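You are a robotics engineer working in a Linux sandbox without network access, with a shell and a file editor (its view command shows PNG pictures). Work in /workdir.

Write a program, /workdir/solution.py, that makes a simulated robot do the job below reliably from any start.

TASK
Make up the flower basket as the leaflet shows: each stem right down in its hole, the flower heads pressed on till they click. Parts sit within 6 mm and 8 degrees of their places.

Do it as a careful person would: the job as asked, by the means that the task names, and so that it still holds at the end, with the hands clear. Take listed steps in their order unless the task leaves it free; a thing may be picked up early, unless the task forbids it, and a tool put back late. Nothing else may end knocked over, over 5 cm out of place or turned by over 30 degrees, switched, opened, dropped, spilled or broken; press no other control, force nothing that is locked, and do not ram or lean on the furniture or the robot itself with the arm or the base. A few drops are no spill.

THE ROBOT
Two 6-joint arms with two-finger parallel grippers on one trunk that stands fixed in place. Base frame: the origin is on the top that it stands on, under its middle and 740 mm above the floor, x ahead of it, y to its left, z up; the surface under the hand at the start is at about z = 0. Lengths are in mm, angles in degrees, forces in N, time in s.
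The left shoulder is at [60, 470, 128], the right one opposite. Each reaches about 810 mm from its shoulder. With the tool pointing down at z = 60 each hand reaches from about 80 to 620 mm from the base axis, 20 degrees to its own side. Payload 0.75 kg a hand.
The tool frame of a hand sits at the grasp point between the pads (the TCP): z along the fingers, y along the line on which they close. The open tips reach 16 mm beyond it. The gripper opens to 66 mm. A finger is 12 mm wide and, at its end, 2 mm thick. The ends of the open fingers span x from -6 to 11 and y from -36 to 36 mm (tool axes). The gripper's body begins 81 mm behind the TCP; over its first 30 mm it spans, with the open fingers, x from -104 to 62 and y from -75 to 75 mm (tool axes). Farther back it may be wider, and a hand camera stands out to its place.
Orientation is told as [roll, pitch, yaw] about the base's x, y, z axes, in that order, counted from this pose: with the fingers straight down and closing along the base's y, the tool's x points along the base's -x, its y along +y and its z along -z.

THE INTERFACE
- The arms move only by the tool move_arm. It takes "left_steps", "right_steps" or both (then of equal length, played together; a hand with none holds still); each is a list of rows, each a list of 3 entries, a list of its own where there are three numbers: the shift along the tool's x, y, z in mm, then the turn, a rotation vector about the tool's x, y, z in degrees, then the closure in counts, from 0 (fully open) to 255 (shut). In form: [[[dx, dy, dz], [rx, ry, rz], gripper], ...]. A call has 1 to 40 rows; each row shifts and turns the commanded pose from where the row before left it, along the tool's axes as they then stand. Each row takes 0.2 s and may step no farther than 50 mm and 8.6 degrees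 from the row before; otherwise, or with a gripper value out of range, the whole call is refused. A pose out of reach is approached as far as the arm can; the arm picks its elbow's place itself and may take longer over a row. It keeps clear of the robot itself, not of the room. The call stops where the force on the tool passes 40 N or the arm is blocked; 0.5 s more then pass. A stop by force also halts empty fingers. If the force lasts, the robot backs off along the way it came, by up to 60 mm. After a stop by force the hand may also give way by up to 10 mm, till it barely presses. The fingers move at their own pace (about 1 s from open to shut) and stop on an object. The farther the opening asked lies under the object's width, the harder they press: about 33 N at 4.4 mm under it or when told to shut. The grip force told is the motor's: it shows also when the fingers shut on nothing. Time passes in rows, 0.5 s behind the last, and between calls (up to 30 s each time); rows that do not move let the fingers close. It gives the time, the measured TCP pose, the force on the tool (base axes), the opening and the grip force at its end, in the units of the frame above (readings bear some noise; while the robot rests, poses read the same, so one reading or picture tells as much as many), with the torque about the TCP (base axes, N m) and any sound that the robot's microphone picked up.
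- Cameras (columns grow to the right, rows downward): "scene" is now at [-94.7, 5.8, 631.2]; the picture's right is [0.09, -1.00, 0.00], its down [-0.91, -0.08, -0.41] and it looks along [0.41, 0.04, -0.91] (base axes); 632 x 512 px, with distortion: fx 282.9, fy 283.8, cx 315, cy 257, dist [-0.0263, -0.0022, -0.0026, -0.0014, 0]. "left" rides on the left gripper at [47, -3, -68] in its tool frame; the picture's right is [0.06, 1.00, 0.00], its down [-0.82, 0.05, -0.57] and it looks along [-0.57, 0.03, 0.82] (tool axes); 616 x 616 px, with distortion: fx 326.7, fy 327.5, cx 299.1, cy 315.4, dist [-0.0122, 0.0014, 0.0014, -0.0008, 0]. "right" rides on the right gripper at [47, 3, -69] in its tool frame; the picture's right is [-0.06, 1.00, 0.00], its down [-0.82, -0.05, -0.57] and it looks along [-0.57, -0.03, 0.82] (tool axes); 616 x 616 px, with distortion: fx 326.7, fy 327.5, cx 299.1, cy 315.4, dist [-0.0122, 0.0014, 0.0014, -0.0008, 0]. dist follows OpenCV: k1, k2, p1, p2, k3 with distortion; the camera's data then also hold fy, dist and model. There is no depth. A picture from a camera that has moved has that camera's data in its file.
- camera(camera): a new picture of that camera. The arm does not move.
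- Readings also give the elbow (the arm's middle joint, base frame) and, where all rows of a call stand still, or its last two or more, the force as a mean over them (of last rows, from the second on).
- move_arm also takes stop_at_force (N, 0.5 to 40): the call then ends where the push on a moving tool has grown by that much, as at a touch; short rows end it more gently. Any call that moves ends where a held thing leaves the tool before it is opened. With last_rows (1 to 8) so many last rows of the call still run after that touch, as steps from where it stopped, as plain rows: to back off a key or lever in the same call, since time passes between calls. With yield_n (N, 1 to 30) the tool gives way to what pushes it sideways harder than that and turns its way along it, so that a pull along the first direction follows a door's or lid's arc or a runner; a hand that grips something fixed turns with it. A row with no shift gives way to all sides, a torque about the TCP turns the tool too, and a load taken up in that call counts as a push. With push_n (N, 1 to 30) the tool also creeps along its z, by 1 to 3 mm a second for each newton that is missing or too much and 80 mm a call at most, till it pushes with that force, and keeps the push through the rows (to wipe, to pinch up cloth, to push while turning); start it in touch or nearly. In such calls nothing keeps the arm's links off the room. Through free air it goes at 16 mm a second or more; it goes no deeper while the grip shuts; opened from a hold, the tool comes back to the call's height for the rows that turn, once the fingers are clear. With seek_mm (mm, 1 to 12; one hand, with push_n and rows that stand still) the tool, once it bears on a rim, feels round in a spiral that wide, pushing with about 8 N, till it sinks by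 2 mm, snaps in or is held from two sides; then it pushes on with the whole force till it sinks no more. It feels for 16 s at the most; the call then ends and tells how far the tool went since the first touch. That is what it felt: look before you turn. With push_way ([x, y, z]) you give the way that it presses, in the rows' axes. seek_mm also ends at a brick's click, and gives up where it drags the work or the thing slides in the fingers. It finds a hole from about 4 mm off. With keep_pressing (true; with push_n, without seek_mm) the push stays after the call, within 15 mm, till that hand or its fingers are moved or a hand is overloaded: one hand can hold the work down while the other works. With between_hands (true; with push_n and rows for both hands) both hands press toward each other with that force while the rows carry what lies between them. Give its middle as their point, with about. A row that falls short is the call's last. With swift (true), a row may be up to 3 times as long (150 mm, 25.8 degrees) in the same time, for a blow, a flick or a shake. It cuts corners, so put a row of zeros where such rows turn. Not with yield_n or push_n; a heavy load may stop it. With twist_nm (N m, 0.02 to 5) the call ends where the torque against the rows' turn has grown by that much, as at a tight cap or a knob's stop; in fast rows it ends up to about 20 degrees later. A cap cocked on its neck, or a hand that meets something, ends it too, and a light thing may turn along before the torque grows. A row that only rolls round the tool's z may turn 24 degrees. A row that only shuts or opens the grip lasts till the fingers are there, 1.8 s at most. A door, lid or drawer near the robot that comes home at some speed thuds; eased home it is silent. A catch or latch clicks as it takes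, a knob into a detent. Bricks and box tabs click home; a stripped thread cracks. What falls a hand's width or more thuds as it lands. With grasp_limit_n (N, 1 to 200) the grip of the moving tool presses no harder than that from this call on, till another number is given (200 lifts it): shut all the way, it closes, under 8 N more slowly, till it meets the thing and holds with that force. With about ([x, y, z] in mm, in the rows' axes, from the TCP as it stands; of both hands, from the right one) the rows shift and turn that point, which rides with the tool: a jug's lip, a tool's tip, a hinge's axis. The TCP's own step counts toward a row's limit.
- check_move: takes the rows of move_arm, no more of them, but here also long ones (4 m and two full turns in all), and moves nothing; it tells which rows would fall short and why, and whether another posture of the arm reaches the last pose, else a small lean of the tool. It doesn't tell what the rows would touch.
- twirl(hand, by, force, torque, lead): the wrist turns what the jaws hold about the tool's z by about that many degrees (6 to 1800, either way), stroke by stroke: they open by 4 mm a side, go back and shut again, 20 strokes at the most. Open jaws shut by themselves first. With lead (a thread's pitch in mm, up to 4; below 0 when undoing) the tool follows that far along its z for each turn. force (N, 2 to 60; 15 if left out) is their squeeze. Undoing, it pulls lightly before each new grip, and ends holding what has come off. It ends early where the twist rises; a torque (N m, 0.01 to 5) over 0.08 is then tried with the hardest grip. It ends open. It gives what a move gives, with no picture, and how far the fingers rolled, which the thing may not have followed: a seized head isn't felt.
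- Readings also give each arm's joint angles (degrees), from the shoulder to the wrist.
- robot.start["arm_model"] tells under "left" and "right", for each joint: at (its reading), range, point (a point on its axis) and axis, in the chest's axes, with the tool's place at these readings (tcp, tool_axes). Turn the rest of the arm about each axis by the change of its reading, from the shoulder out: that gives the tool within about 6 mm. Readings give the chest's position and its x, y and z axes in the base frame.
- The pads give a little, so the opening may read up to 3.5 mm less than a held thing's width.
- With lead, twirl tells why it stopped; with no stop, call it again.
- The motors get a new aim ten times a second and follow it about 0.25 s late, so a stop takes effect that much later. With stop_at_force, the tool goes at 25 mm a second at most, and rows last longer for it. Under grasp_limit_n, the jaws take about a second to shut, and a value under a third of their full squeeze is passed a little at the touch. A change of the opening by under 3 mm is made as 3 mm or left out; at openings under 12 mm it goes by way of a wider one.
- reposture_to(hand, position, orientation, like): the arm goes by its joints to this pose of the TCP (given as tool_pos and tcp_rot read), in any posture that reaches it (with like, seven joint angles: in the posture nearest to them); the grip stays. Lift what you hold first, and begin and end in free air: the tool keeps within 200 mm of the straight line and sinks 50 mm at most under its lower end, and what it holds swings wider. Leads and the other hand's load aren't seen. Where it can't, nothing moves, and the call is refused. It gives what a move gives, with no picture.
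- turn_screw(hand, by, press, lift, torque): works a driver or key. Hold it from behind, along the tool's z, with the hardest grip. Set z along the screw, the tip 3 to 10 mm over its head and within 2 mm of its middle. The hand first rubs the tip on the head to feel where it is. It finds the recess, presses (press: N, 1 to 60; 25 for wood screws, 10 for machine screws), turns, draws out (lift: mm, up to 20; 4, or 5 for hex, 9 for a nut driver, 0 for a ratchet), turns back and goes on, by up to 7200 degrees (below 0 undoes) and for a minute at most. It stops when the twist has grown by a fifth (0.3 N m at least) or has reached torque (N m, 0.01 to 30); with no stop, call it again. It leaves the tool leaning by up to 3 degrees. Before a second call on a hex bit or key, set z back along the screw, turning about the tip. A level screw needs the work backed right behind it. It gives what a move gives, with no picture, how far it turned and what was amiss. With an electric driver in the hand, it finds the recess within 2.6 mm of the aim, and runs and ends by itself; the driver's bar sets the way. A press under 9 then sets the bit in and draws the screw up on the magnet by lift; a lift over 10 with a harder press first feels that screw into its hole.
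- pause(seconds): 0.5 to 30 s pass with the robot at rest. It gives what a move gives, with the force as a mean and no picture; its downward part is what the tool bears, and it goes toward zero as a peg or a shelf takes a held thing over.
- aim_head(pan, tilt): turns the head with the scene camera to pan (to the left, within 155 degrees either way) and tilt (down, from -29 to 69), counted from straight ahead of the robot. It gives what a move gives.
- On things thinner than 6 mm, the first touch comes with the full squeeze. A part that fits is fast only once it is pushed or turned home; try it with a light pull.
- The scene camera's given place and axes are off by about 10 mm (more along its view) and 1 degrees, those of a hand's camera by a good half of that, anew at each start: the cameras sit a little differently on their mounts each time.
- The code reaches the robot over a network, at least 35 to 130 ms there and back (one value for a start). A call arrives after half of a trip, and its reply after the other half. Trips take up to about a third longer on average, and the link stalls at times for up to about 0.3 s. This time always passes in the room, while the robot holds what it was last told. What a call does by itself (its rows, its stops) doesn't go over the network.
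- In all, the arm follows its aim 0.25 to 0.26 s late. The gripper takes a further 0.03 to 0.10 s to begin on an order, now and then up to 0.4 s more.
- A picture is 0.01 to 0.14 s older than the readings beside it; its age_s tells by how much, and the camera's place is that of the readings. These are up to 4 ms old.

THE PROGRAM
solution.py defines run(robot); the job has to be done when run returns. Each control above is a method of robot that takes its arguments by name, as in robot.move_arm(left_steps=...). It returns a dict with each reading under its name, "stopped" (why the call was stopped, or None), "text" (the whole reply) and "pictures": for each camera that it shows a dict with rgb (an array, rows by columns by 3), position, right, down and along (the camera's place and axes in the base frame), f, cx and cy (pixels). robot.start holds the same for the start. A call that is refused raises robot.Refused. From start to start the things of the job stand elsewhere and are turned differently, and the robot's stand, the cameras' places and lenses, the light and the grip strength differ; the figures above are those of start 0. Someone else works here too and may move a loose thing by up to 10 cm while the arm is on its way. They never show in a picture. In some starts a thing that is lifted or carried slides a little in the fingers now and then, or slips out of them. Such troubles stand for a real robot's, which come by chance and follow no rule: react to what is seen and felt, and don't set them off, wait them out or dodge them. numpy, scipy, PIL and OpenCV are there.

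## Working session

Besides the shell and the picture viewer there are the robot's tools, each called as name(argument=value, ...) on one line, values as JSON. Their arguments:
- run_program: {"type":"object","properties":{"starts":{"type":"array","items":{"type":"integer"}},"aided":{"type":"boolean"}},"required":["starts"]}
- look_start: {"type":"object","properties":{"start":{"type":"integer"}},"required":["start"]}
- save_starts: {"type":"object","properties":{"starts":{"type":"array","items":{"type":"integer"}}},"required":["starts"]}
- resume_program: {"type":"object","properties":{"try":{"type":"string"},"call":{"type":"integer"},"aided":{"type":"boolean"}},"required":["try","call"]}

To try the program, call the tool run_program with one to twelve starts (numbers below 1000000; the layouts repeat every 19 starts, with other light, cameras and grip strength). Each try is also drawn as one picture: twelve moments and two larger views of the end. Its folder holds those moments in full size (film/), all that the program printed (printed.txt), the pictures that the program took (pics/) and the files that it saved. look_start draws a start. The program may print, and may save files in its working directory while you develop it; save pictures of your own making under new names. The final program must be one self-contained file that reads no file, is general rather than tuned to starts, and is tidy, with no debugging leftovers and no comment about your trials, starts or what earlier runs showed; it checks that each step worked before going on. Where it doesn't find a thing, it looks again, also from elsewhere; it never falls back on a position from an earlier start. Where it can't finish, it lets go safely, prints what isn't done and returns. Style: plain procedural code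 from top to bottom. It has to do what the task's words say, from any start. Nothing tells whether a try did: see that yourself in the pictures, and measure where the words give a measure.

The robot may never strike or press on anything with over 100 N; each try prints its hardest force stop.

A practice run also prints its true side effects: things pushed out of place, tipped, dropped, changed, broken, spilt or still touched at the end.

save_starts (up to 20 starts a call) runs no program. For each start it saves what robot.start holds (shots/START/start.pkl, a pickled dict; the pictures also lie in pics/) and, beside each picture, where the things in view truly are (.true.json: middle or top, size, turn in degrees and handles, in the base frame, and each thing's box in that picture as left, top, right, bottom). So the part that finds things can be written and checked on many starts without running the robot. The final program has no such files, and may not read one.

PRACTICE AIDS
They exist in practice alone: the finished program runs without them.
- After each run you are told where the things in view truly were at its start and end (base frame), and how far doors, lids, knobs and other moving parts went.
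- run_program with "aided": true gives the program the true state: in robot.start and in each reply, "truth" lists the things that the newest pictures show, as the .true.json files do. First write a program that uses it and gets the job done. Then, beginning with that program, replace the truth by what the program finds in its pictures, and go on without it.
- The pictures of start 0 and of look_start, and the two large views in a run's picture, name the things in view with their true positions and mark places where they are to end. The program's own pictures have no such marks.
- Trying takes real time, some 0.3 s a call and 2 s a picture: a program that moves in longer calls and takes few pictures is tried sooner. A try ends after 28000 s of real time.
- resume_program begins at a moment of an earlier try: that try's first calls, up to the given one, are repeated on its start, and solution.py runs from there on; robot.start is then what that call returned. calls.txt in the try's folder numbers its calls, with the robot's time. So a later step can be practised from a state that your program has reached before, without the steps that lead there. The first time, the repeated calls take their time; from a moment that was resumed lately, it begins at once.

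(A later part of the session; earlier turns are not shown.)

```bash
cd /workdir && cat src/55_vision*
```

```text
# ---------------------------------------------------------------- colours

# Each colour is made of stretches in the plane of log(green / red) and log(green / blue): their ends, their width,
# and the most green that they may have as a share of the table's.
COLOURS = {"foam": [(0.21 + 0.34j, 0.25 + 0.41j, 0.10, 9)], "wood": [(-0.22 + 0.29j, -0.31 + 0.43j, 0.09, 9)],
           "blue": [(-0.14j, 0.17 - 0.23j, 0.08, 9)], "yellow": [(-0.12 + 0.62j, -0.16 + 2j, 0.17, 9)],
           "orange": [(-0.75 + 0.85j, -0.8 + 2j, 0.36, 9)], "leaf": [(0.5 + 0.8j, 1 + 1.9j, 0.3, 9)],
           "lime": [(0.17 + 0.7j, 0.36 + 1.3j, 0.22, 9), (0.65j, 0.1 + 1.3j, 0.14, 0.75)],
           "pine": [(0.24 + 0.42j, 0.7 + 0.8j, 0.18, 0.68), (0.65j, 0.3 + 0.8j, 0.25, 0.48)],
           "pale": [(-0.07 + 0.12j, -0.04 + 0.3j, 0.09, 9)], "print": [(0.08 + 0.18j, 0.4 + 0.6j, 0.14, 9)]}


def table_white(view):
    """The table's colour, by which the camera's colour cast and brightness are told."""
    pixels = project(view, np.transpose(grid(np.arange(120, 440, 12.0), np.arange(-480, 480, 12.0), [0])))
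    colours = sample(view["rgb"], pixels[in_picture(view, pixels)]).astype(float)
    return np.median(colours[(np.ptp(colours, axis=1) < 0.25 * colours.max(1)) & (colours.max(1) > 60)], axis=0)


def blank_arms(view, mask):
    for centres, radii in view["arms"]:
        depths = (centres - origin(view["pose"])) @ axis_of(view["pose"])
        for pixel, size in zip(project(view, centres), 1.15 * (radii + 8) * view["focal"][0] / np.maximum(depths, 100)):
            cv2.circle(mask, pixel.round().astype(int).tolist(), int(size), 1, -1)


def tint(view, colour):
    """Map of how well the pixels match a colour, from 0 to 1. "black" is the robot itself."""
    maps = view.setdefault("maps", {})
    if not maps:
        image = cv2.GaussianBlur(view["rgb"].astype(np.float32), (0, 0), 0.7)
        maps["balanced"] = (image + 4) / (WORLD["white"][view["camera"]] + 4).astype(np.float32)
        red, green, blue = cv2.split(maps["balanced"])
        maps["hue"] = np.log(green / red) + 1j * np.log(green / blue)
        maps["black"] = ((green < 0.36) & (abs(maps["hue"]) < 0.25)).astype(np.float32)
        if view["camera"] == "scene":
            blank_arms(view, maps["black"])
    if colour not in maps:
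        match = 0
        for start, end, width, brightest in COLOURS[colour]:
            share = ((maps["hue"] - start) / (end - start)).real.clip(0, 1)
            off = abs(maps["hue"] - start - share * (end - start)) / width
            match = np.maximum(match, np.minimum(2 - 1.5 * off, 0.5 + 5 * (brightest - maps["balanced"][..., 1])))
        maps[colour] = (match.clip(0, 1) * (1 - maps["black"])).astype(np.float32)
    return maps[colour]


def votes(view, colour, points):
    """1 where points show a colour, -1 where they do not and 0 where the view cannot tell."""
    key = "votes " + colour
    if key not in view.get("maps", {}):
        image = (2 * tint(view, colour) - 1) * (1 - tint(view, "black")) * (1 - view.get("explained", 0))
        image[[0, -1]] = image[:, [0, -1]] = 0
        view["maps"][key] = image.astype(np.float32)
    return sample(view["maps"][key], project(view, points))


def jiggled(poses, count, spread, frame):
    """For each pose a row of poses: itself and random steps from it, about a frame that rides with it."""
    steps = WORLD["rng"].normal(size=(count, 6)) * spread * (np.arange(count) > 0)[:, None]
    moves = shift(steps[:, :3]) @ turn(0, steps[:, 3]) @ turn(1, steps[:, 4]) @ turn(2, steps[:, 5])
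    return poses[:, None] @ (frame @ moves @ inverse(frame))


def climb(score, poses, spread, frame=np.eye(4), rounds=6):
    """Improves the best of some poses by ever smaller random steps. Returns the best pose and its score."""
    for share in 0.62 ** np.arange(rounds):
        poses = poses[np.argsort(-score(poses))[:8]]
        poses = jiggled(poses, 480 // len(poses), np.multiply(spread, share), frame).reshape(-1, 4, 4)
    scores = score(poses)
    return poses[np.argmax(scores)], scores.max()


# ---------------------------------------------------------------- fitting outlines

def hull_of(view, pose, piece):
    """Corners of a piece that lie on its outline in a view, and their pixels."""
    corners = place(pose, piece["corners"])
    pixels = project(view, corners)
    order = cv2.convexHull(pixels.astype(np.float32), returnPoints=False).ravel()
    return (corners[order], pixels[order]) if pixels.min() > -900 else (corners[:0], pixels[:0])


def hidden(view, points, things):
    """Which points lie in or behind one of the things or a finger."""
    rays = unit(origin(view["pose"]) - points)
    found = distance_to(things, points[:, None] + rays[:, None] * np.arange(2, 170, 3.0)[:, None], 2.0).min(1) < 0
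    for centres, radii in view["arms"]:
        offsets = centres[:2 * len(FINGER_BALLS)] - points[:, None]
        depths = np.clip((offsets * rays[:, None]).sum(-1), 0, 100)
        found |= (norm(offsets - depths[..., None] * rays[:, None]) < radii[:2 * len(FINGER_BALLS)] + 1.5).any(1)
    return found


def outline(view, thing, others):
    """For each piece of a thing: its colour, points on its visible outline and their outward normals."""
    pieces = [piece for piece in SHAPES[thing["kind"]] if piece["colour"]]
    hulls = [hull_of(view, thing["pose"], piece) for piece in pieces]
    for piece, (corners, pixels) in zip(pieces, hulls):
        if len(corners) < 3:
            continue
        sides = np.roll(pixels, -1, 0) - pixels
        marks = np.r_[0, np.cumsum(norm(sides))]
        at = np.arange(0.5, marks[-1], max(2.5, marks[-1] / 70))
        index = np.searchsorted(marks, at) - 1
        share = (at - marks[index]) / norm(sides[index])
        points = corners[index] + share[:, None] * (np.roll(corners, -1, 0) - corners)[index]
        normals, spots = unit(sides[index])[:, ::-1] * [1, -1], project(view, points)
        free = in_picture(view, spots, 4) & ~hidden(view, points, others)
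        for _, other in hulls:
            if other is not pixels and len(other) > 2:
                free &= [cv2.pointPolygonTest(other.astype(np.float32), tuple(spot), True) < -1
                         for spot in spots + 1.5 * normals]
        if free.any():
            yield piece["colour"], points[free], normals[free]


def find_edges(view, colour, spots, normals, reach):
    """Where along the normals a colour ends. Returns the offsets and their worth: 0 where there is no edge and
    NaN where the robot is in the way."""
    offsets = np.arange(-round(reach) - 3, round(reach) + 3.1, 0.5)
    lines = spots[:, None] + normals[:, None] * offsets[:, None]
    match, black = sample(tint(view, colour), lines), sample(tint(view, "black"), lines)
    step = ndimage.correlate1d(match, np.r_[[0.2] * 5, 0, 0, 0, [-0.2] * 5], axis=1, mode="nearest")
    step *= ndimage.maximum_filter1d(black, 13, axis=1) < 0.9
    step *= in_picture(view, lines, 2)
    best = np.argmax(step * np.exp(-0.4 * (offsets / reach) ** 2), axis=1)
    change = norm(np.gradient(sample(tint(view, "balanced"), lines), axis=1)) ** 2 + 1e-9
    change *= abs(offsets - offsets[best, None]) < 1.6
    worth = step[np.arange(len(best)), best]
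    blocked = black[:, abs(offsets) <= 3].max(1) > 0.9
    return change @ offsets / change.sum(1), np.where(worth > 0.35, worth, np.where(blocked, np.nan, 0))


def sightings(view, thing, others, reach):
    """Points of a thing, picture normals, the levels along them at which they are seen, and each one's worth."""
    reach = max(2.5, reach * view["focal"][0] / norm(middle(thing) - origin(view["pose"])))
    for colour, points, normals in outline(view, thing, others):
        spots = project(view, points)
        offsets, worth = find_edges(view, colour, spots, normals, reach)
        yield points, normals, (spots * normals).sum(1) + offsets, worth * EDGE_WEIGHT.get(colour, 1.0)
    if thing["kind"] == "basket":
        if "hole pixels" not in view:
            view["hole pixels"] = hole_pixels(view)
        for hole in place(thing["pose"], empty_holes()):
            gaps = norm(view["hole pixels"] - project(view, hole))
            if len(gaps) and gaps.min() < reach + 2 and not hidden(view, hole + ring_marks(2.5, 2, 4), others).any():
                yield np.array([hole, hole]), np.eye(2), view["hole pixels"][gaps.argmin()], np.full(2, 4.0)


def empty_holes():
    filled = [part["hole"] for part in WORLD["parts"] if "hole" in part]
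    return np.delete(HOLES, filled, axis=0)


EDGE_WEIGHT = {"foam": 0.15, "orange": 0.35, "pale": 0.3}


def fit(priors, views, reach, slack=None, expected=None):
    """Moves things so that their outlines meet the edges in the views, within `reach` mm at first.
    priors: (thing, frame, spread) for each thing; it shifts and turns about that frame, by about its spread.
    slack: for each view the spread of its camera's pose; those cameras are moved too.
    expected: the pose that the first thing's spread counts from, if that is not its present one."""
    movers = list(priors) + [(view, view["pose"], spread) for view, spread in zip(views, slack or [])]
    starts = [mover["pose"] for mover, _, _ in movers]
    spreads = np.concatenate([spread for _, _, spread in movers]) + 1e-4
    values = np.zeros(len(spreads))
    if expected is not None:
        values[:6] = untwist(inverse(priors[0][1]) @ starts[0] @ inverse(expected) @ priors[0][1])
        starts[0] = expected
    for reach in np.geomspace(reach, 1.2, 4):
        slopes, misses, weights = [np.zeros((0, len(values)))], [[]], [[]]
        for seen, view in enumerate(views, len(priors)):
            for index, (thing, _, _) in enumerate(priors):
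                for points, normals, levels, worth in sightings(view, thing, standing_things(thing), reach):
                    level = (project(view, points) * normals).sum(1)
                    pull = np.transpose([(project(view, points + way) * normals).sum(1) - level for way in np.eye(3)])
                    rows = np.zeros((len(points), len(values)))
                    for moved, sign in [(index, 1)] + [(seen, -1)] * bool(slack):
                        frame = movers[moved][1]
                        spin = np.radians(np.cross(points - place(frame, values[6 * moved:6 * moved + 3]), pull))
                        rows[:, 6 * moved:6 * moved + 6] = sign * np.c_[pull @ frame[:3, :3], spin @ frame[:3, :3]]
                    slopes.append(rows), misses.append(levels - level), weights.append(np.nan_to_num(worth))
        slopes, misses, weights = np.concatenate(slopes), np.concatenate(misses), np.concatenate(weights)
        step = np.zeros(len(values))
        for scale in np.geomspace(2 * reach, 0.6 + 0.3 * reach, 6):
            trust = 0.25 * weights**2 / (1 + ((misses - slopes @ step) / scale) ** 2)
            step = np.linalg.solve(slopes.T @ (slopes * trust[:, None]) + np.diag(spreads**-2.0),
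                                   slopes.T @ (trust * misses) - values / spreads**2)
        values += step
        for (mover, frame, _), start, moved in zip(movers, starts, values.reshape(-1, 6)):
            mover["pose"] = frame @ twist(moved) @ inverse(frame) @ start


def agreement(thing, views):
    """Share of a thing's visible outline that the views bear out."""
    good = total = 0
    for view in views:
        scale = view["focal"][0] / norm(middle(thing) - origin(view["pose"]))
        for colour, points, normals in outline(view, thing, standing_things(thing)):
            reach = max(2.5, scale * (4 if colour in ("leaf", "orange", "pale", "foam") else 1.8))
            worth = find_edges(view, colour, project(view, points), normals, reach)[1]
            weight = 0.3 if colour == "pale" else 1
            good, total = good + weight * (worth > 0).sum(), total + weight * (worth >= 0).sum()
    return good / (total + 6)


# ---------------------------------------------------------------- finding the furniture

def frame_marks(length, depth, height, inset):
    along_x, along_y = np.linspace(-0.45, 0.45, 5) * length, np.linspace(-0.45, 0.45, 4) * depth
    return np.concatenate([np.transpose(grid(along_x, [inset - depth / 2, depth / 2 - inset], [height])),
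                           np.transpose(grid([inset - length / 2, length / 2 - inset], along_y, [height]))])


def ring_marks(radius, height, count):
    return place(turn(2, np.arange(count) * 360 / count), [radius, 0, height])


LEAFLET_PRINTS = np.array([[0, 156, 221], [0, 53, 211], [0, -49, 215], [0, -151, 211], [0, 155, 121],
                           [0, 53, 121], [0, -49, 121], [0, 104, 40], [0, -99, 48]], float)
# Colour, points that show it and points that do not.
MARKS = {
    "basket": ("foam", np.r_[ring_marks(45, 58, 8), ring_marks(65, 58, 16)],
               np.r_[ring_marks(77, 58, 16), ring_marks(95, 58, 8)]),
    "rack": ("wood", np.r_[frame_marks(209, 168, 34, 25), frame_marks(209, 168, 34, 6)],
             np.r_[frame_marks(209, 168, 17, -16), frame_marks(209, 168, 17, -30)]),
    "tray": ("blue", np.r_[frame_marks(226, 168, 10, 25), frame_marks(226, 168, 10, 6)],
             np.r_[frame_marks(226, 168, 10, -8), frame_marks(226, 168, 10, -25)]),
    "leaflet": ("print", place(LEAFLET_FACE, np.concatenate([LEAFLET_PRINTS + [0, y, 0] for y in (-12, 0, 12)])),
                place(LEAFLET_FACE, np.concatenate([LEAFLET_PRINTS + [0, y, z] for y, z in ((-42, 0), (42, 0), (30, -28))]))),
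}
ON_TABLE = np.array([1, 1, 0, 0, 0, 1.0])


def furniture_score(kind, views, poses, every=1, cap=1):
    """How much the views look like a piece of furniture at each of the poses, up to 1.
    With a cap of 0, only what speaks against it counts."""
    colour, inside, outside = MARKS[kind]
    return np.mean([np.minimum(sign * votes(view, colour, place(poses, marks[::every])), cap).mean(-1)
                    for view in views for sign, marks in ((1, inside), (-1, outside))], 0)


def find_furniture(kind, views, near=None, radius=120):
    """Best pose on the table, anywhere or near an earlier pose, and its score."""
    score = partial(furniture_score, kind, views)
    if near is None:
        yaws = [0] if kind == "basket" else np.arange(-36, 37, 6) - 90 * (kind != "leaflet")
        x, y, yaw = grid(np.arange(120, 620, 14.0), np.arange(-440, 441, 14.0), yaws)
        poses = shift(np.c_[x, y, 0 * x]) @ turn(2, yaw)
    else:
        x, y = grid(*[np.linspace(-radius, radius, 25)] * 2)
        poses = near @ shift(np.c_[x, y, 0 * x])
    poses = poses[np.argsort(-score(poses, 4))[:600]]
    return climb(score, poses, ON_TABLE * [8, 8, 0, 0, 0, 0 if kind == "basket" else 4])


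def find_walls(view):
    """Where the table ends at the wall ahead and at the wall on the right."""
    tint(view, "black")
    greenness = view["maps"]["hue"].real.clip(-0.08, 0.02).astype(np.float32)
    steps, walls = np.arange(500, 900, 4.0), []
    for way, across in (([1, 0, 0], np.outer(np.arange(-520, -330, 8), [0, 1, 0])),
                        ([0, -1, 0], np.outer(np.arange(250, 620, 8), [1, 0, 0]))):
        profile = np.median(sample(greenness, project(view, np.outer(steps, way)[:, None] + across)), axis=1)
        walls.append(steps[np.argmin(ndimage.gaussian_filter1d(profile, 3, order=1))])
    return walls[0], -walls[1]


# ---------------------------------------------------------------- finding the parts

# Height along each part's axis and colour of its most telling spot.
MAIN_SPOT = {"leaf sprig": (62, "leaf"), "short stem": (63, "lime"), "long stem": (93, "pine"),
             "cosmos head": (18, "orange"), "pompom head": (24, "yellow"), "lily": (70, "lime")}
# Where the parts are laid out, in the frame of the rack or the tray.
SLOTS = {"leaf sprig": ("rack", [(82.5, -58), (82.5, 0), (27.5, 58)]), "lily": ("rack", [(-27.5, 58)]),
         "short stem": ("rack", [(-82.5, -58), (-27.5, -58), (27.5, -58)]),
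         "long stem": ("rack", [(-82.5, 0), (-27.5, 0), (27.5, 0)]),
         "cosmos head": ("tray", [(-70, -37), (0, -37), (70, -37)]),
         "pompom head": ("tray", [(-70, 37), (0, 37), (70, 37)])}
SLOT_LEVEL = 4.0


def silhouette_probes(kind, slant, count=14):
    """Points just inside and outside each colour of a part that is seen from the x side, at a slant to its axis.
    Returns the points and their weights for each colour."""
    onto = turn(1, slant)[:3, :3]
    pieces = sorted(SHAPES[kind], key=lambda piece: piece["corners"].mean(0) @ onto[:, 2])
    labels = np.zeros((120, 440), np.uint8)
    for label, piece in enumerate(pieces, 1):
        flat = (piece["corners"] @ onto[:, :2] * 2 + [380, 60]).round().astype(np.int32)
        cv2.fillConvexPoly(labels, cv2.convexHull(flat), label)
    outside, nearest = ndimage.distance_transform_edt(labels == 0, return_indices=True)
    owner, probes = labels[tuple(nearest)], {}
    spans = np.array([[0, 0]] + [piece["profile"][0][[0, -1]] for piece in pieces])
    for colour in dict.fromkeys(piece["colour"] for piece in SHAPES[kind]):
        mine = np.isin(owner, [label for label, piece in enumerate(pieces, 1) if piece["colour"] == colour])
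        inside = ndimage.distance_transform_edt(mine & (labels > 0))
        bands = [np.argwhere(band.T) for band in ((inside > 3) & (inside < 8), mine & (outside > 4) & (outside < 9))]
        pixels = np.concatenate([band[np.linspace(0, len(band) - 1, count).astype(int)] if len(band)
                                 else np.zeros((count, 2), int) for band in bands])
        flat = (pixels - [380, 60]) / 2
        heights = np.clip(flat[:, 0] / (onto[2, 0] - 1e-6), *spans[owner[pixels[:, 1], pixels[:, 0]]].T)
        weights = np.repeat([len(bands[0]), -0.5 * len(bands[1])], count) * EDGE_WEIGHT.get(colour, 1.0)
        probes[colour] = np.c_[flat, heights * onto[2, 2]] @ onto.T, weights
    return probes


@lru_cache(maxsize=None)
def probe_table(kind):
    """The probes of a part for slants in steps of 6 degrees."""
    rows = [silhouette_probes(kind, slant) for slant in range(0, 181, 6)]
    return {colour: [np.array([row[colour][i] for row in rows]) for i in (0, 1)] for colour in rows[0]}


def likeness(kind, poses, views, above=0):
    """How much the views look like a part at each of the poses, up to 1. The part counts from a height on."""
    total, axis = 0, axis_of(poses)
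    for view in views:
        back = origin(view["pose"]) - place(poses, MAIN_SPOT[kind][0] * UP)
        side = unit(np.cross(axis, back))
        axes, slant = np.stack([np.cross(side, axis), side, axis], 1), (angle_between(axis, back) / 6 + 0.5).astype(int)
        found = worth = 0
        for colour, (points, weights) in probe_table(kind).items():
            weights = (weights * (points[..., 2] > (above or -99)))[slant]
            found = found + (votes(view, colour, points[slant] @ axes + origin(poses)[:, None]) * weights).sum(1)
            worth = worth + abs(weights).sum(1)
        total = total + found / worth
    return total / len(views)


def settle(part, views, frame, spread):
    """Fits a part to views from a rough pose. It may shift and turn about a frame by about the spread.
    Returns how well the views agree with it."""
    kind, start, spread = part["kind"], part["pose"], np.asarray(spread, float)
    riding, above, main = inverse(start) @ frame, buried(part), MAIN_SPOT[kind][0] * UP

    def score(poses):
        moved = norm(place(poses, main) - place(start, main)) / max(spread[:3])
        bent = angle_between(axis_of(poses), axis_of(start)) / max(spread[3:])
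        return likeness(kind, poses, views, above) - 0.02 * (moved**2 + bent**2)

    part["pose"] = climb(score, start[None], spread, riding, rounds=4)[0]
    fit([(part, frame, spread)], views, 3, expected=start)
    return agreement(part, views)


def settle_at_rest(part, views, play=4.0):
    """Fits a part that stands in a hole or rests on something."""
    if buried(part):
        return settle(part, views, part["pose"] @ shift(buried(part) * UP), [play, play, 0.7, 1.2, 1.2, 0])
    frame = shift(place(part["pose"], MAIN_SPOT[part["kind"]][0] * UP))
    return settle(part, views, frame, [1.3 * play, 1.3 * play, 0.8, 1.5, 1.5, 1.5 * play])


def standing_at(kind, pose, views, least_worth=1.0):
    """The part that stands at about a pose, or None."""
    part = {"kind": kind, "pose": pose}
    if distance_to(WORLD["parts"], middle(part)) < 0:
        return None
    for view in views:
        mark_explained(view)
    worth = settle_at_rest(part, views, 3) + likeness(kind, part["pose"][None], views, buried(part))[0]
    return part if worth > least_worth else None


def mark_explained(view):
    """Blanks out the known parts, so that they are not taken for something else."""
    mask = np.zeros(view["rgb"].shape[:2], np.uint8)
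    for part in WORLD["parts"]:
        for piece in SHAPES[part["kind"]]:
            pixels = hull_of(view, part["pose"], piece)[1]
            if len(pixels):
                cv2.fillConvexPoly(mask, pixels.round().astype(np.int32), 1)
    view["explained"] = cv2.dilate(mask, np.ones((5, 5), np.uint8))
    view["maps"] = {key: image for key, image in view.get("maps", {}).items() if not key.startswith("votes")}
    return view


def loose_pixels(view, kind):
    """Pixels of a part's main colour that no known part accounts for."""
    mask = (tint(view, MAIN_SPOT[kind][1]) > 0.8) & (view["explained"] == 0)
    return np.argwhere(ndimage.binary_opening(mask, np.ones((2, 2))))[:, ::-1]


def search(kind, views):
    """A part of a kind, lying any way, that is not yet known; or None."""
    rng, main = WORLD["rng"], MAIN_SPOT[kind][0]
    for view in views:
        mark_explained(view)
    anchors = []
    for view in views:
        pixels = rng.permutation(loose_pixels(view, kind))[:400]
        anchors += [at_height(view, pixels, height) for height in np.arange(3, 150, 3.0)]
    anchors = np.concatenate(anchors)
    anchors = anchors[~np.isnan(anchors[:, 0])]
    support = sum(votes(view, MAIN_SPOT[kind][1], anchors) for view in views)
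    anchors, support = anchors[support > 1.5], support[support > 1.5]
    free = (distance_to(furniture(), anchors) > 0) & (distance_to([WORLD["leaflet"]], anchors) > 7)
    if not free.any():
        return None
    anchors = anchors[free][np.argsort(-support[free] + rng.random(free.sum()))[:500]]

    def score(poses):
        ends = place(poses, np.outer([3, main, LENGTH[kind] - 3], UP))
        room = np.minimum(ends[..., 2], distance_to([WORLD["leaflet"]], ends) - 3)
        return likeness(kind, poses, views) - 0.05 * np.maximum(0, [1, radius_at(kind, main) / 2, 1] - room).sum(1)

    offsets = rng.uniform(10, 130, 20000) if kind == "lily" else rng.normal(main, 5, 20000)
    poses = along(rng.choice(anchors, 20000), rng.normal(size=(20000, 3))) @ shift(-offsets[:, None] * UP)
    scores, found = score(poses), []
    for count, share in ((1000, 1.0), (500, 0.7), (250, 0.5)):
        rows = jiggled(poses[np.argsort(-scores)[:count]], 16000 // count, share * np.r_[4, 4, 6, 12, 12, 0],
                       shift(main * UP))
        scores = score(rows.reshape(-1, 4, 4)).reshape(count, -1)
        poses, scores = rows[range(count), scores.argmax(1)], scores.max(1)
    for _ in range(4):
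        best = poses[np.argmax(scores)]
        same = (norm(origin(poses) - origin(best)) < 25) & (angle_between(axis_of(poses), axis_of(best)) < 45)
        pose = climb(score, poses[same], [2, 2, 6, 6, 6, 0], shift(main * UP))[0]
        part, scores[same] = {"kind": kind, "pose": pose}, -9
        fit([(part, pose @ shift(main * UP), np.array([4, 4, 4, 8, 8, 0]))], views, 3)
        known = np.mean(distance_to(WORLD["parts"], place(part["pose"], part_balls(kind)[:, :3])) < 2) > 0.4
        found.append((agreement(part, views) + score(part["pose"][None])[0] - known, part))
    worth, part = max(found, key=lambda pair: pair[0])
    part["worth"] = worth
    if kind in STEM_OF and angle_between(axis_of(part["pose"]), UP) < 25:
        part["pose"] = shift(place(part["pose"], main * UP) - main * UP)
    return part if worth > 0.85 else None
```

```bash
cd /workdir && cat src/60_plan* src/70_survey*
```

```text
# ---------------------------------------------------------------- room for the arms

def finger_balls():
    """Balls (x, y, z, radius) that fill a finger, with y counted from its pad."""
    balls = []
    for depth in (1.5, 6, 12, 19, 28, 39, 52, 68, 85):
        radius = min(1.2 + 0.205 * depth, 15)
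        low, high = max(-2 - 0.32 * depth, -20), min(8.5 + 0.3 * depth, 25)
        balls += [[x, radius + 0.03 * depth, 16 - depth, radius] for x in np.linspace(low + radius, high - radius, 3)]
    return np.array(balls)


FINGER_BALLS = finger_balls()
HAND_BALLS = np.array([[x, y, -96, 24] for x in (-14, 14) for y in (-60, -30, 0, 30, 60)]
                      + [[47, 0, -70, 24], [44, 0, -100, 24], [-86, -14, -99, 26], [-86, 14, -99, 26],
                         [-72, 0, -118, 38], [-40, 0, -122, 36], [0, 0, -132, 44], [0, 0, -165, 44], [0, 0, -200, 50]])
FOREARM_BALLS = np.array([[0, 0, z, 46] for z in np.linspace(0, 250, 6)])
UPPER_ARM_BALLS = np.array([[0, 0, z, 44] for z in (150, 225, 296)])
MAST_RADIUS = 55.0
BASE_RADIUS = 105.0


@lru_cache(maxsize=None)
def part_balls(kind):
    """Balls that fill a part."""
    heights = np.linspace(3, LENGTH[kind] - 3, int(LENGTH[kind] / 6) + 1)
    balls = [np.r_[point, min(radius, 5)] for height, radius in zip(heights, radius_at(kind, heights))
             for point in ring_marks(radius - min(radius, 5), height, 6 if radius > 6 else 1)]
    return np.array(balls)


def arm_balls(hand, joints, opening, held=None):
    """Middles and radii of balls that fill an arm and what it holds: (kind, pose in the tool frame)."""
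    upper, fore, _, tool = arm_frames(hand, joints)
    finger = FINGER_BALLS + [0, opening / 2, 0, 0]
    groups = [(tool, np.r_[finger, finger * [1, -1, 1, 1], HAND_BALLS]), (fore, FOREARM_BALLS), (upper, UPPER_ARM_BALLS)]
    if held:
        groups.append((tool @ held[1], part_balls(held[0])))
    return (np.concatenate([place(pose, balls[:, :3]) for pose, balls in groups], -2),
            np.concatenate([balls[:, 3] for _, balls in groups]))


def load_of(hand):
    part = ARM[hand]["holds"]
    return part and (part["kind"], ARM[hand]["in hand"])


def balls_now(hand):
    return arm_balls(hand, ARM[hand]["aim"], ARM[hand]["width"], load_of(hand))


def gap_to_balls(points, radii, balls):
    """Least gap between sets of balls and one other set."""
    centres, sizes = balls
    squares = (points**2).sum(-1)[..., None] - 2 * points @ centres.T + (centres**2).sum(-1)
    return ((np.sqrt(squares.clip(0)) - sizes).min(-1) - radii).min(-1)


def clearance(hand, joints, opening, things, held=None, other=None, floor=-4.0):
    """Least gap of an arm to the room, the things and the other arm's balls, up to 20 mm; -99 out of reach."""
    joints = np.asarray(joints, float)
    found, valid = np.full(joints.shape[:-1], -99.0), ~np.isnan(joints).any(-1)
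    points, radii = arm_balls(hand, joints[valid], opening, held)
    x, y, z = np.moveaxis(points, -1, 0)
    room = np.min([z - floor, WORLD["walls"][0] - 10 - x, 2 * (y - radii - WORLD["walls"][1] - 6) + radii, np.hypot(x, y) - MAST_RADIUS,
                   np.maximum(np.hypot(x - 60, abs(y) - 470) - BASE_RADIUS, z - 170)], axis=0)
    gaps = (np.minimum(room, distance_to(things, points, 70.0)) - radii).min(-1)
    if other:
        gaps = np.minimum(gaps, gap_to_balls(points, radii, other) - 12)
    found[valid] = np.minimum(gaps, 20)
    return found


def room_now(hand, joints):
    return clearance(hand, joints, ARM[hand]["width"], standing_things(), load_of(hand), balls_now(OTHER[hand]))


def passable(hand, start, goal, margin):
    """Whether the arm can swing from one posture to another with room to spare."""
    count = int(abs(goal - start) @ [0.7, 0.6, 0.5, 0.25, 0.3, 0.17]) + 3
    path = np.linspace(start, goal, count)
    tips = origin(tool_at(hand, path))
    if tips[:, 2].min() < min(tips[0, 2], tips[-1, 2]) - 40 or norm(tips - np.linspace(*tips[[0, -1]], count)).max() > 170:
        return False
    gaps = room_now(hand, path)
    gone = np.r_[0, np.cumsum(norm(np.diff(tips, axis=0)))]
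    needed = np.minimum(gaps[0] + 0.12 * gone, gaps[-1] + 0.12 * (gone[-1] - gone)) - 1.5
    return (gaps >= np.minimum(needed, margin)).all()


def rest_joints(hand):
    return joints_for(hand, shift([410, -SIDE[hand] * 410, 330]) @ pointing(SIDE[hand] * 10, 15))


def find_route(hand, goal, margin):
    """Postures that lead the arm to a goal, or None."""
    start = ARM[hand]["aim"]
    if passable(hand, start, goal, margin):
        return [goal]
    stops = [rest_joints(hand)]
    for joints in (start, goal, (start + goal) / 2):
        tool = tool_at(hand, joints)
        stops += [joints_for(hand, shift(up * UP) @ tool @ shift(-back * UP), joints)
                  for up, back in ((50, 0), (110, 0), (170, 0), (0, 70), (70, 70), (130, 90))]
    rng = WORLD["rng"]
    strays = start + np.outer(rng.random(60), goal - start) + rng.normal([0, 0, -12, 0, 0, 0], [12, 12, 15, 15, 15, 15], (60, 6))
    stops += list(strays[((strays > JOINT_LOW + 12) & (strays < JOINT_HIGH - 12)).all(1) & (abs(strays[:, 4]) > 15)])
    stops = [stop for stop, gap in zip(stops, room_now(hand, stops)) if gap >= margin][:36]
    routes = [[stop] for stop in stops] + [[one, two] for one in stops for two in stops if one is not two]
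    known = {}
    for route in sorted(routes, key=lambda route: 40 * len(route) + norm(np.diff([start, *route, goal], axis=0)).sum()):
        legs = [(start, route[0]), (route[-1], goal), *zip(route, route[1:])]
        for one, two in legs:
            if (id(one), id(two)) not in known:
                known[id(one), id(two)] = passable(hand, one, two, margin)
            if not known[id(one), id(two)]:
                break
        else:
            return route + [goal]
    return None


def drive(robot, hand, route):
    for joints in route:
        stopped = swing(robot, hand, joints)
        if stopped:
            raise Trouble("the arm stopped on its way: " + stopped)


def travel(robot, hand, goal, clear_way=True):
    """Takes an arm to a posture through free air. The other arm makes way if it has to."""
    if abs(goal - ARM[hand]["aim"]).max() < 0.5:
        return
    other = OTHER[hand]
    blocked = gap_to_balls(*arm_balls(hand, goal, ARM[hand]["width"], load_of(hand)), balls_now(other)) < 15
    route = None if blocked else find_route(hand, goal, 16)
    if route is None and clear_way:
        travel(robot, other, rest_joints(other), False)
        route = find_route(hand, goal, 16)
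    route = route or find_route(hand, goal, 6)
    if route is None and clear_way:
        travel(robot, hand, rest_joints(hand), False)
        route = find_route(hand, goal, 16) or find_route(hand, goal, 6)
    if route is None:
        raise Trouble("no free way for the arm")
    drive(robot, hand, route)


def travel_to_best(robot, hand, postures, worth):
    """Takes an arm to the best of some postures that it has a free way to. Returns which one that is."""
    for margin in (16, 16, 16, 12, 9, 7, 7):
        best = np.argmax(worth)
        route = find_route(hand, postures[best], margin)
        if route:
            drive(robot, hand, route)
            return best
        worth = worth - 100 * (norm(postures - postures[best]) < 40)
    raise Trouble("no free way for the arm")


# ---------------------------------------------------------------- where to look from

def aimed(hand, target, heading, slant, distance, above_middle=18.0):
    """Tool poses whose camera sees a target, a little above the picture's middle, along a ray with a heading and a
    slant from straight down."""
    axes = pointing(heading, slant + above_middle - 35)
    ray = axis_of(pointing(heading, slant))
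    return shift(target - ray * np.asarray(distance)[..., None] - place(axes, origin(camera_mount(hand)))) @ axes


def free_sight(eyes, targets, things, balls=None):
    """Least gap, up to 8 mm, between the things and the lines of sight from each eye to the targets."""
    rays = unit(eyes[:, None] - targets)
    points = targets[:, None] + rays[:, :, None] * np.arange(14, 150, 4.0)[:, None]
    gaps = distance_to(things, points, 8.0).min((1, 2))
    return np.minimum(gaps, gap_to_balls(points[:, :, ::2], 0, balls).min(1)) if balls else gaps


def viewpoints(hand, target, slants, distances, other=None, floor=0.0):
    """Postures with room to spare from which a hand's camera sees a target, and the camera's places."""
    heading, slant, distance = grid(np.arange(-180, 180, 10.0), slants, distances)
    tools = aimed(hand, target, heading, slant, distance)
    joints = joints_for(hand, tools)
    good = clearance(hand, joints, FULL_OPENING, standing_things(), load_of(hand), other, floor) > 14
    good &= abs(joints[:, 5]) < 150
    return joints[good], origin(tools @ camera_mount(hand))[good]


def inspect(robot, target, count, distances=(250, 300), floor=160.0):
    """Views of a place from different sides, by the hand that is better placed for it."""
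    hands = sorted(SIDE, key=lambda hand: norm(SHOULDER[hand] - target) + 500 * bool(ARM[hand]["holds"]))
    for hand in hands:
        joints, eyes = viewpoints(hand, target, [12, 25, 38], distances, floor=floor)
        if len(joints) > 4 * count:
            break
    if not len(joints):
        return []
    travel(robot, OTHER[hand], rest_joints(OTHER[hand]))
    if ARM[hand]["holds"] is None and ARM[hand]["closure"]:
        set_opening(robot, hand, FULL_OPENING)
    rays, views, things = unit(eyes - target), [], standing_things()
    worth = 2 * np.mean([free_sight(eyes, target + way[None], things) for way in ring_marks(25, 0, 4)], axis=0)
    apart = np.full(len(joints), 42.0)
    for _ in range(count):
        effort = 0.03 * norm(joints - ARM[hand]["aim"]) + 0.03 * norm(eyes - target)
        best = travel_to_best(robot, hand, joints, worth + apart - effort)
        views.append(look(robot, hand))
        apart = np.minimum(apart, angle_between(rays, rays[best]))
    return views


# ---------------------------------------------------------------- getting to know the table

# Heading from the shoulder's line, slant and distance of the calibration views, with the tool's roll.
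CALIBRATION_VIEWS = [(0, 38, 290, 0), (-35, 46, 260, 0), (-30, 34, 215, 15), (0, 30, 210, 0), (30, 38, 215, -15),
                     (25, 50, 230, 0), (0, 46, 195, 0)]


def rest_arms(robot):
    for hand in sorted(SIDE, key=lambda hand: -tool_now(hand)[2, 3]):
        travel(robot, hand, rest_joints(hand))


def carry_along(kind, pose):
    """Gives a piece of furniture a new pose. The parts that stand in it go with it."""
    thing = WORLD[kind]
    move = pose @ inverse(thing["pose"])
    for part in WORLD["parts"]:
        if part is not ARM["left"]["holds"] and part is not ARM["right"]["holds"] and (
                kind == "basket" and "hole" in part or distance_to([thing], origin(part["pose"])) < 1.5):
            part["pose"] = move @ part["pose"]
    thing["pose"] = pose


def overview(robot):
    """Looks over the table with the arms out of the way, and marks the furniture that is new or moved."""
    rest_arms(robot)
    WORLD["scene"] = look(robot, "scene")
    for kind in FURNITURE:
        pose, worth = find_furniture(kind, [WORLD["scene"]])
        if kind not in WORLD:
            if worth < 0.4:
                raise Trouble("the " + kind + " is not to be seen")
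            WORLD[kind] = {"kind": kind, "pose": pose, "seen": pose, "moved": True}
        elif has_moved(kind, [WORLD["scene"]], WORLD[kind]["seen"], pose):
            move = shift(origin(pose) - origin(WORLD[kind]["seen"])) if kind == "basket" else \
                pose @ inverse(WORLD[kind]["seen"])
            carry_along(kind, move @ WORLD[kind]["pose"])
            WORLD[kind].update(seen=pose, moved=True)


def has_moved(kind, views, old, new):
    gains = [furniture_score(kind, views, new, cap=cap) - furniture_score(kind, views, old, cap=cap) for cap in (1, 0)]
    return gains[0] > 0.15 and gains[1] > 0.08 and norm(origin(new) - origin(old)) > 9


def check_furniture(scene, own):
    """Makes sure from the scene camera's view and a hand's that nothing has been moved."""
    scene, own = mark_explained(dict(scene)), mark_explained(dict(own))
    for kind in FURNITURE:
        views, pose = [scene, own] if kind == "basket" else [scene], WORLD[kind]["seen"]
        if has_moved(kind, views, pose, find_furniture(kind, views, pose)[0]):
            WORLD[kind]["moved"] = True
            raise Trouble("the " + kind + " has been moved")


def calibration_series(robot, hand):
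    """Views of the empty basket from several sides."""
    target, views = place(WORLD["basket"]["pose"], HOLES[0]), []
    for heading, slant, distance, roll in CALIBRATION_VIEWS:
        heading = bearing(target - SHOULDER[hand]) + SIDE[hand] * heading
        tools = aimed(hand, target, heading, slant, distance + np.arange(0, 130, 10.0), 21) @ turn(2, roll)
        joints = joints_for(hand, tools)
        floor = 185 if hand == "right" else 110
        roomy = clearance(hand, joints, FULL_OPENING, furniture(), floor=floor) > 12
        if roomy.any():
            travel(robot, hand, joints[np.argmax(roomy)])
            views.append(look(robot, hand))
    travel(robot, hand, rest_joints(hand))
    return views


def calibrate(robot):
    """Finds the joints' offsets and the hand cameras' mounts from the basket's holes and the fingers' outlines."""
    views, outlines, first, WORLD["basket"]["moved"] = [], {}, None, False
    for hand in SIDE:
        series = calibration_series(robot, hand)
        outlines[hand] = finger_outline(series)
        for view in series:
            pixels = hole_pixels(view)
            pose, pairs = match_holes(view, pixels, origin(WORLD["basket"]["pose"]), 7, (0.8, 1.2))
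            if len(pairs) >= 6:
                first = pose if first is None else first
                thirds = round(wrap(basket_values(pose)[2] - basket_values(first)[2]) / 120)
                spots, holes = np.transpose(pairs)
                view["holes"] = np.where(holes == 0, 0, (holes - 1) // 3 * 3 + 1 + (holes - 1 + thirds) % 3)
                view["spots"] = pixels[spots]
                views.append(view)
    overview(robot)
    if WORLD["basket"]["moved"] or min(sum(view["camera"] == hand for view in views) for hand in SIDE) < 4:
        raise Trouble("the basket's holes were not seen well enough")
    pose, miss = fit_calibration(first, views, outlines)
    for hand in SIDE:
        ARM[hand]["calibration"] *= miss < 0.5
        resync(hand)
    if miss >= 0.5:
        raise Trouble("the cameras could not be calibrated")
    WORLD["basket"]["pose"] = pose


def fit_furniture(kind, views, reach, spread, slack=None):
    """Fits the basket, the rack or the tray to hand views."""
    thing = WORLD[kind]
    before = thing["pose"]
    fit([(thing, before, spread)], views, reach, slack)
    after, thing["pose"] = thing["pose"], before
    carry_along(kind, after)


def survey(robot, kind):
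    """Looks closely at the basket, the rack or the tray, and at the parts that stand in it. Returns the views."""
    thing = WORLD[kind]
    views = inspect(robot, middle(thing) + 15 * UP, 3 if kind == "rack" else 2, (290, 330), 185)
    pose, worth = find_furniture(kind, views, thing["pose"], 35)
    if worth < 0.2:
        raise Trouble("the " + kind + " is not where it was")
    carry_along(kind, pose)
    if kind == "basket":
        found, pairs = match_holes(views[0], hole_pixels(views[0]), origin(pose), 4)
        if len(pairs) > 4:
            carry_along(kind, pose @ turn(2, wrap(basket_values(found)[2] - basket_values(pose)[2], 120)))
    fit_furniture(kind, views, 7, ON_TABLE * 6)
    gather_standing(kind, views)
    thing["moved"] = False
    return views


def correct_head(scene):
    """Finds the scene camera's true pose from the furniture that the hands have located."""
    known = [WORLD[kind] for kind in ("basket", "rack", "tray")]
    scene["pose"] = shift(np.mean([origin(thing["pose"]) - origin(thing["seen"]) for thing in known], 0)) @ scene["pose"]
    fit([(thing, thing["pose"], np.zeros(6)) for thing in known], [scene], 16, [np.r_[12, 12, 16, 1, 1, 1.0]])
    WORLD["head_error"] = inverse(scene["given"]) @ scene["pose"]
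    for kind in FURNITURE:
        WORLD[kind]["seen"] = find_furniture(kind, [scene])[0]
    WORLD["leaflet"]["pose"] = WORLD["leaflet"]["seen"]
    WORLD["walls"] = find_walls(scene)


def missing(kind):
    return len(SLOTS[kind][1]) - len(parts_of(kind))


def gather_standing(holder, views):
    """Notes the parts that the views show standing in their slots in the rack or the tray."""
    for kind, (where, slots) in SLOTS.items():
        for x, y in slots * (where == holder):
            pose = WORLD[where]["pose"] @ shift([x, y, SLOT_LEVEL])
            seen = [view for view in views if in_picture(view, project(view, origin(pose)), 15)]
            part = missing(kind) and len(seen) > 1 and standing_at(kind, pose, seen)
            if part:
                WORLD["parts"].append(part)


def gather_seated(kind, views, near):
    """Notes the parts that the views show standing in their places in the basket, near a point."""
    for hole in open_holes(kind):
        seat = seat_of(kind, hole)
        wanted = views and missing(kind) and norm((origin(seat) - near)[:2]) < 60
        part = wanted and standing_at(kind, seat, views, 0.75)
        if part:
            WORLD["parts"].append(part)


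def stray_places(scene, kind):
    """Places where the scene camera sees a part's colour that nothing known accounts for, the largest first."""
    mark_explained(scene)
    mask = (tint(scene, MAIN_SPOT[kind][1]) > 0.6) & (scene["explained"] == 0)
    labels, _ = ndimage.label(ndimage.binary_dilation(mask, iterations=2))
    places = []
    for label in np.argsort(-np.bincount(labels[mask]))[:25]:
        pixels = np.argwhere(mask & (labels == label))[:, ::-1]
        if len(pixels) <= 4:
            break
        line = np.concatenate([at_height(scene, pixels.mean(0), z) for z in np.arange(260, 9, -5.0)])
        if distance_to([WORLD["leaflet"]], line).min() > 2:
            spot = line[np.argmax((distance_to(furniture(), line) < 10) | (line[:, 2] < 11))]
            if 60 < spot[0] < WORLD["walls"][0] and WORLD["walls"][1] < spot[1] < 640:
                places.append(spot)
    return places


def hiding_places():
    """Places that the scene camera sees badly."""
    return [place(WORLD[kind]["pose"], [x, y, 15]) if kind != "basket" else origin(WORLD[kind]["pose"]) + [x, y, 40]
            for kind, x, y in (("basket", 90, 0), ("rack", 0, 110), ("basket", -20, 0), ("rack", 90, 0),
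                               ("rack", -90, 0), ("tray", 0, 0), ("leaflet", 20, -240), ("leaflet", 20, 240))] \
        + [np.array([150.0, y, 15]) for y in (-300, -120, 120, 300)]


def seek(robot, kind, views=(), places=()):
    """Looks for the missing parts of a kind: in views at hand, at given places, where the scene camera sees
    something, and last where it cannot see."""
    tried, hunch = [], views and search(kind, views)
    while missing(kind):
        strays = stray_places(WORLD["scene"], kind)
        leads = ([middle(hunch)] if hunch else []) + list(places) + strays[:3] + hiding_places() + strays[3:]
        lead = next((lead for lead in leads if all(norm(lead - old) > 35 for old in tried)), None)
        if lead is None:
            return
        tried.append(lead)
        floor = max(150 if missing("lily") else 110, basket_top() + 20)
        views = inspect(robot, lead, 3, (200, 250, 300, 340), floor)
        gather_seated(kind, views, lead)
        hunch = views and missing(kind) and search(kind, views)
        if hunch and hunch["worth"] < 1.55 and norm(middle(hunch) - lead) < 70:
            hunch = search(kind, views[:2] + inspect(robot, middle(hunch), 3, (200, 250, 300), floor))
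        if hunch and hunch["worth"] > 1.15 and norm(middle(hunch) - lead) < 70:
            WORLD["parts"].append(hunch)
            hunch = missing(kind) and search(kind, views)


def prepare(robot):
    """Calibrates the cameras and finds the furniture and all the parts."""
    WORLD["white"] = {camera: table_white(make_view(camera, picture))
                      for camera, picture in robot.start["pictures"].items()}
    WORLD["walls"] = 900.0, -580.0
    take_readings(robot.aim_head(pan=0, tilt=62))
    overview(robot)
    calibrate(robot)
    WORLD["parts"] = []
    views = {kind: survey(robot, kind) for kind in ("tray", "rack")}
    overview(robot)
    if any(WORLD[kind]["moved"] for kind in ("basket", "tray", "rack")):
        raise Trouble("something has been moved")
    correct_head(WORLD["scene"])
    for kind in sorted(SLOTS, key=lambda kind: kind != "lily"):
        if missing(kind):
            seek(robot, kind, views[SLOTS[kind][0]])
```

```bash
cd /workdir && cat src/75_grips*
```

```text
# ---------------------------------------------------------------- where the parts belong

ORDER = ("leaf sprig", "short stem", "long stem", "cosmos head", "pompom head", "lily")
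STEM_OF = {"cosmos head": "short stem", "pompom head": "long stem"}
PEG_LENGTH = 7.0
HOLE_BOTTOM, FOAM_TOP = 22.0, 55.0


def engagement(kind):
    """How far a part goes into its hole or onto its peg."""
    return PEG_LENGTH if kind in STEM_OF else FOAM_TOP - HOLE_BOTTOM


def part_at(kind, hole):
    return next((part for part in parts_of(kind) if part.get("hole") == hole), None)


def support_of(kind, hole):
    return part_at(STEM_OF[kind], hole) if kind in STEM_OF else WORLD["basket"]


def seat_of(kind, hole):
    """Pose of a part that is right home at a hole of the basket, or on the stem in that hole."""
    offset = (LENGTH[STEM_OF[kind]] - PEG_LENGTH) * UP if kind in STEM_OF else np.r_[HOLES[hole, :2], HOLE_BOTTOM]
    return support_of(kind, hole)["pose"] @ shift(offset)


def open_holes(kind):
    return [hole for hole, wanted in enumerate(HOLE_KINDS)
            if wanted == STEM_OF.get(kind, kind) and support_of(kind, hole) and not part_at(kind, hole)]


def loose_parts(kind):
    return [part for part in parts_of(kind) if "hole" not in part]


def at_seat(part, hole):
    pose, spot = inverse(seat_of(part["kind"], hole)) @ part["pose"], MAIN_SPOT[part["kind"]][0] * UP
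    miss = place(pose, spot) - spot
    return norm(miss[:2]) < 10 and abs(miss[2]) < 7 and (part["kind"] in STEM_OF or axis_of(pose)[2] > 0.9)


# ---------------------------------------------------------------- choosing grips and ways to put parts down

# For each kind: height of a grip along the part, the part's width there, the least width that the fingers read
# when they hold it there, and the least angle between the fingers and the part's axis.
GRIPS = {"leaf sprig": [(65, 26, 12, 0), (29, 4.8, 1.5, 80), (15, 4.8, 1.5, 60)],
         "short stem": [(65, 11.6, 8.5, 0), (40, 5.6, 2, 70), (18, 5.6, 2, 50)],
         "long stem": [(95, 11.6, 8.5, 0), (68, 5.6, 2, 70), (22, 5.6, 2, 50)],
         "cosmos head": [(18, 44, 24, 0), (4.5, 15.2, 7, 100)], "pompom head": [(24, 32, 18, 0)],
         "lily": [(155, 38, 8, 0), (122, 5.6, 2, 50), (75, 5.6, 2, 40), (25, 5.6, 2, 40)]}
GRIP_ANGLES = np.r_[-160:-39:20, 0:181:10]
PAD_DEPTHS = (9.0, 12.5)
APPROACH = 55.0
RELEASE_PLAY = 13.0
HOPELESS = -80.0


def passage(hand, tools, opening, things):
    """Joints at the stations of straight moves (tool poses, a row for each move), and a worth for each move:
    its least room, up to 9 mm, less something for a twisted wrist. It is well below zero if the hand would brush
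    past something, and hopeless if the move cannot be made."""
    joints = joints_for(hand, tools, joints_for(hand, tools[:, :1]))
    with np.errstate(invalid="ignore"):
        smooth = ((abs(joints[..., 4]) > 15) & (joints[..., 2] > 32) & (abs(joints[..., 5]) < 160)
                  & (abs(joints - joints[:, :1]).max(-1) < 60) & (joints[..., 4] < JOINT_HIGH[4] - 4)).all(1)
    worth = np.full(len(tools), -99.0)
    room = clearance(hand, joints[smooth], opening, things).min(-1)
    worth[smooth] = (np.select([room > 0, room > -5], [np.minimum(room, 9), 3 * room - 22], -99)
                     - abs(joints[smooth, 0]) @ [0, 0, 0, 0.015, 0, 0.008])
    return joints, worth


def stations(tools, rises, backs=()):
    """Tool poses that are raised, and ones that are drawn back along the fingers."""
    return np.stack([shift(np.multiply.outer(rise, UP)) @ tools for rise in rises]
                    + [tools @ shift(-back * UP) for back in backs], 1)


def sunk_by(tools, opening, spot):
    """How far the fingertips would be in the table or the furniture that lies under a spot."""
    heights = np.arange(0, spot[2], 0.5)
    level = heights[distance_to(furniture(), spot * [1, 1, 0] + np.outer(heights, UP)) <= 0].max(initial=0)
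    tips = place(tools, np.transpose(grid([-2.5, 9], [-opening / 2 - 2, opening / 2 + 2], [16])))
    return np.maximum(level + 1 - tips[..., 2].min(-1), 0)


def grip_options(hand, part):
    """Ways to take a part, with the best spin about its axis for each way to hold it."""
    part["pose"] = along(origin(part["pose"]), axis_of(part["pose"]))
    spins = np.arange(0, 360, 12.0)
    angle, depth, spin = grid(GRIP_ANGLES, PAD_DEPTHS, spins)
    for rank, (height, width, narrowest, least_angle) in enumerate(GRIPS[part["kind"]]):
        grips = shift(height * UP) @ pointing(spin, angle) @ shift(-np.c_[np.full(len(depth), 3), 0 * depth, depth])
        sunk = sunk_by(part["pose"] @ grips, width + 11, place(part["pose"], height * UP))
        tools = shift(np.outer(sunk, UP)) @ part["pose"] @ grips
        grips = inverse(part["pose"]) @ tools
        usable = (angle_between(axis_of(tools), -UP) < 72) & (abs(angle) >= least_angle) & (sunk < 7)
        lifting = passage(hand, stations(tools[usable], (0, 25, 55)), width, standing_things(part))[1]
        for opening in (width + 22, width + 11):
            worth = np.full(len(tools), -99.0)
            coming = passage(hand, stations(tools[usable], [0], (20, APPROACH)), opening, standing_things())[1]
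            worth[usable] = np.minimum(coming, lifting + 2)
            worth -= 0.1 * np.maximum(abs(angle - 30) - 5, 0) + 0.5 * (depth - min(PAD_DEPTHS)) + 3 * rank + 0.7 * sunk
            worth -= 0.01 * max(norm(middle(part) - SHOULDER[hand]) - 450, 0)
            for best in np.arange(0, len(worth), len(spins)) + worth.reshape(-1, len(spins)).argmax(1):
                if worth[best] > HOPELESS:
                    yield {"worth": worth[best], "hand": hand, "part": part, "tool": grips[best], "height": height,
                           "opening": opening, "width": width, "narrowest": narrowest,
                           "hold": (hand, height, angle[best], depth[best])}


def way_to_set(hand, kind, in_hand, width):
    """Best way to bring a held part to a free place in the basket."""
    if not open_holes(kind):
        return {"worth": -99.0, "hole": None}
    hole, spin = grid(open_holes(kind), np.arange(0, 360, 10.0))
    seats = np.repeat([seat_of(kind, hole) for hole in open_holes(kind)], 36, axis=0)
    rise = max(basket_top() + 14 - seats[0, 2, 3], engagement(kind) + 36)
    tools = seats @ turn(2, spin) @ inverse(in_hand)
    joints, worth = passage(hand, stations(tools, (0, rise / 3, 2 * rise / 3, rise), [30]),
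                            width + RELEASE_PLAY, standing_things())
    far = norm(origin(seats) - SHOULDER[hand])
    best = np.argmax(worth + 0.04 * far)
    return {"worth": worth[best], "hole": hole[best], "down": joints[best, 0], "above": joints[best, 3]}


def bare_table(points):
    """Which points of the table the last overview shows free of anything."""
    scene = WORLD["scene"]
    plain = (abs(tint(scene, "hue")) < 0.12) & (tint(scene, "black") == 0)
    return sample(cv2.blur(plain.astype(np.float32), (5, 5)), project(scene, points * [1, 1, 0])) > 0.8


def way_to_lay(hand, kind, in_hand, width):
    """Best way to lay a held part on the table, with its top toward the shoulder if it can be."""
    x, y = grid(np.arange(130, 420, 35.0), -SIDE[hand] * np.arange(-70, 500, 45.0))
    spots = np.c_[x, y, 0 * x]
    around = spots[:, None] + np.r_[ring_marks(25, 5, 6), ring_marks(50, 5, 10)]
    free = np.minimum(distance_to(standing_things(), around, 30.0).min(1), 30 * bare_table(around).all(1))
    spots = spots[np.argsort(-free + 0.04 * abs(norm(spots - SHOULDER[hand]) - 370))[:8]]
    tilts = np.array([0, 50, 75] if kind in STEM_OF else [85, 100, 115])
    spot, heading, tilt, flip = grid(range(len(spots)), np.arange(-180, 180, 30.0), tilts, [0, 180])
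    poses = (shift(spots[spot]) @ turn(2, bearing(SHOULDER[hand] - spots[spot]) + heading) @ turn(1, tilt)
             @ turn(2, 90 + flip - bearing(inverse(in_hand)[:3, 1])) @ shift(-LENGTH[kind] / 2 * UP))
    balls = part_balls(kind)
    points = place(poses, balls[:, :3])
    tools = shift(np.outer(3 - (points[..., 2] - balls[:, 3]).min(1), UP)) @ poses @ inverse(in_hand)
    joints, worth = passage(hand, stations(tools, (0, 45), [30]), width + RELEASE_PLAY, standing_things())
    worth += np.minimum(distance_to(standing_things(), points * [1, 1, 0] + 5 * UP).min(1) - 30, 0)
    worth -= 12 + 4 * WORLD["laid down"] + 0.04 * abs(heading) + 0.05 * (tilt - tilts[0]) + 0.1 * spot
    best = np.argmax(worth)
    return {"worth": worth[best], "hole": None, "down": joints[best, 0], "above": joints[best, 1]}


def way_to_put(hand, kind, in_hand, width):
    way = way_to_set(hand, kind, in_hand, width)
    return way if way["worth"] > 0 else max(way, way_to_lay(hand, kind, in_hand, width), key=lambda way: way["worth"])


def choose_grip(kind):
    """The grip on a loose part of a kind that is best for both taking it and putting it down."""
    options = [option for part in loose_parts(kind) for hand in SIDE for option in grip_options(hand, part)]
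    for option in options:
        option["worth"] -= 3 * option["part"].get("failed", []).count(option["hold"][:3]) ** 2
    best, total, weighed = None, HOPELESS, set()
    for option in sorted(options, key=lambda option: -option["worth"]):
        if option["worth"] + 9 <= total:
            break
        if option["hold"] not in weighed:
            weighed.add(option["hold"])
            worth = option["worth"] + way_to_put(option["hand"], kind, inverse(option["tool"]), option["width"])["worth"]
            if worth > total:
                best, total = option, worth
    if best is None:
        raise Trouble("there is no room to take a " + kind)
    return best
```

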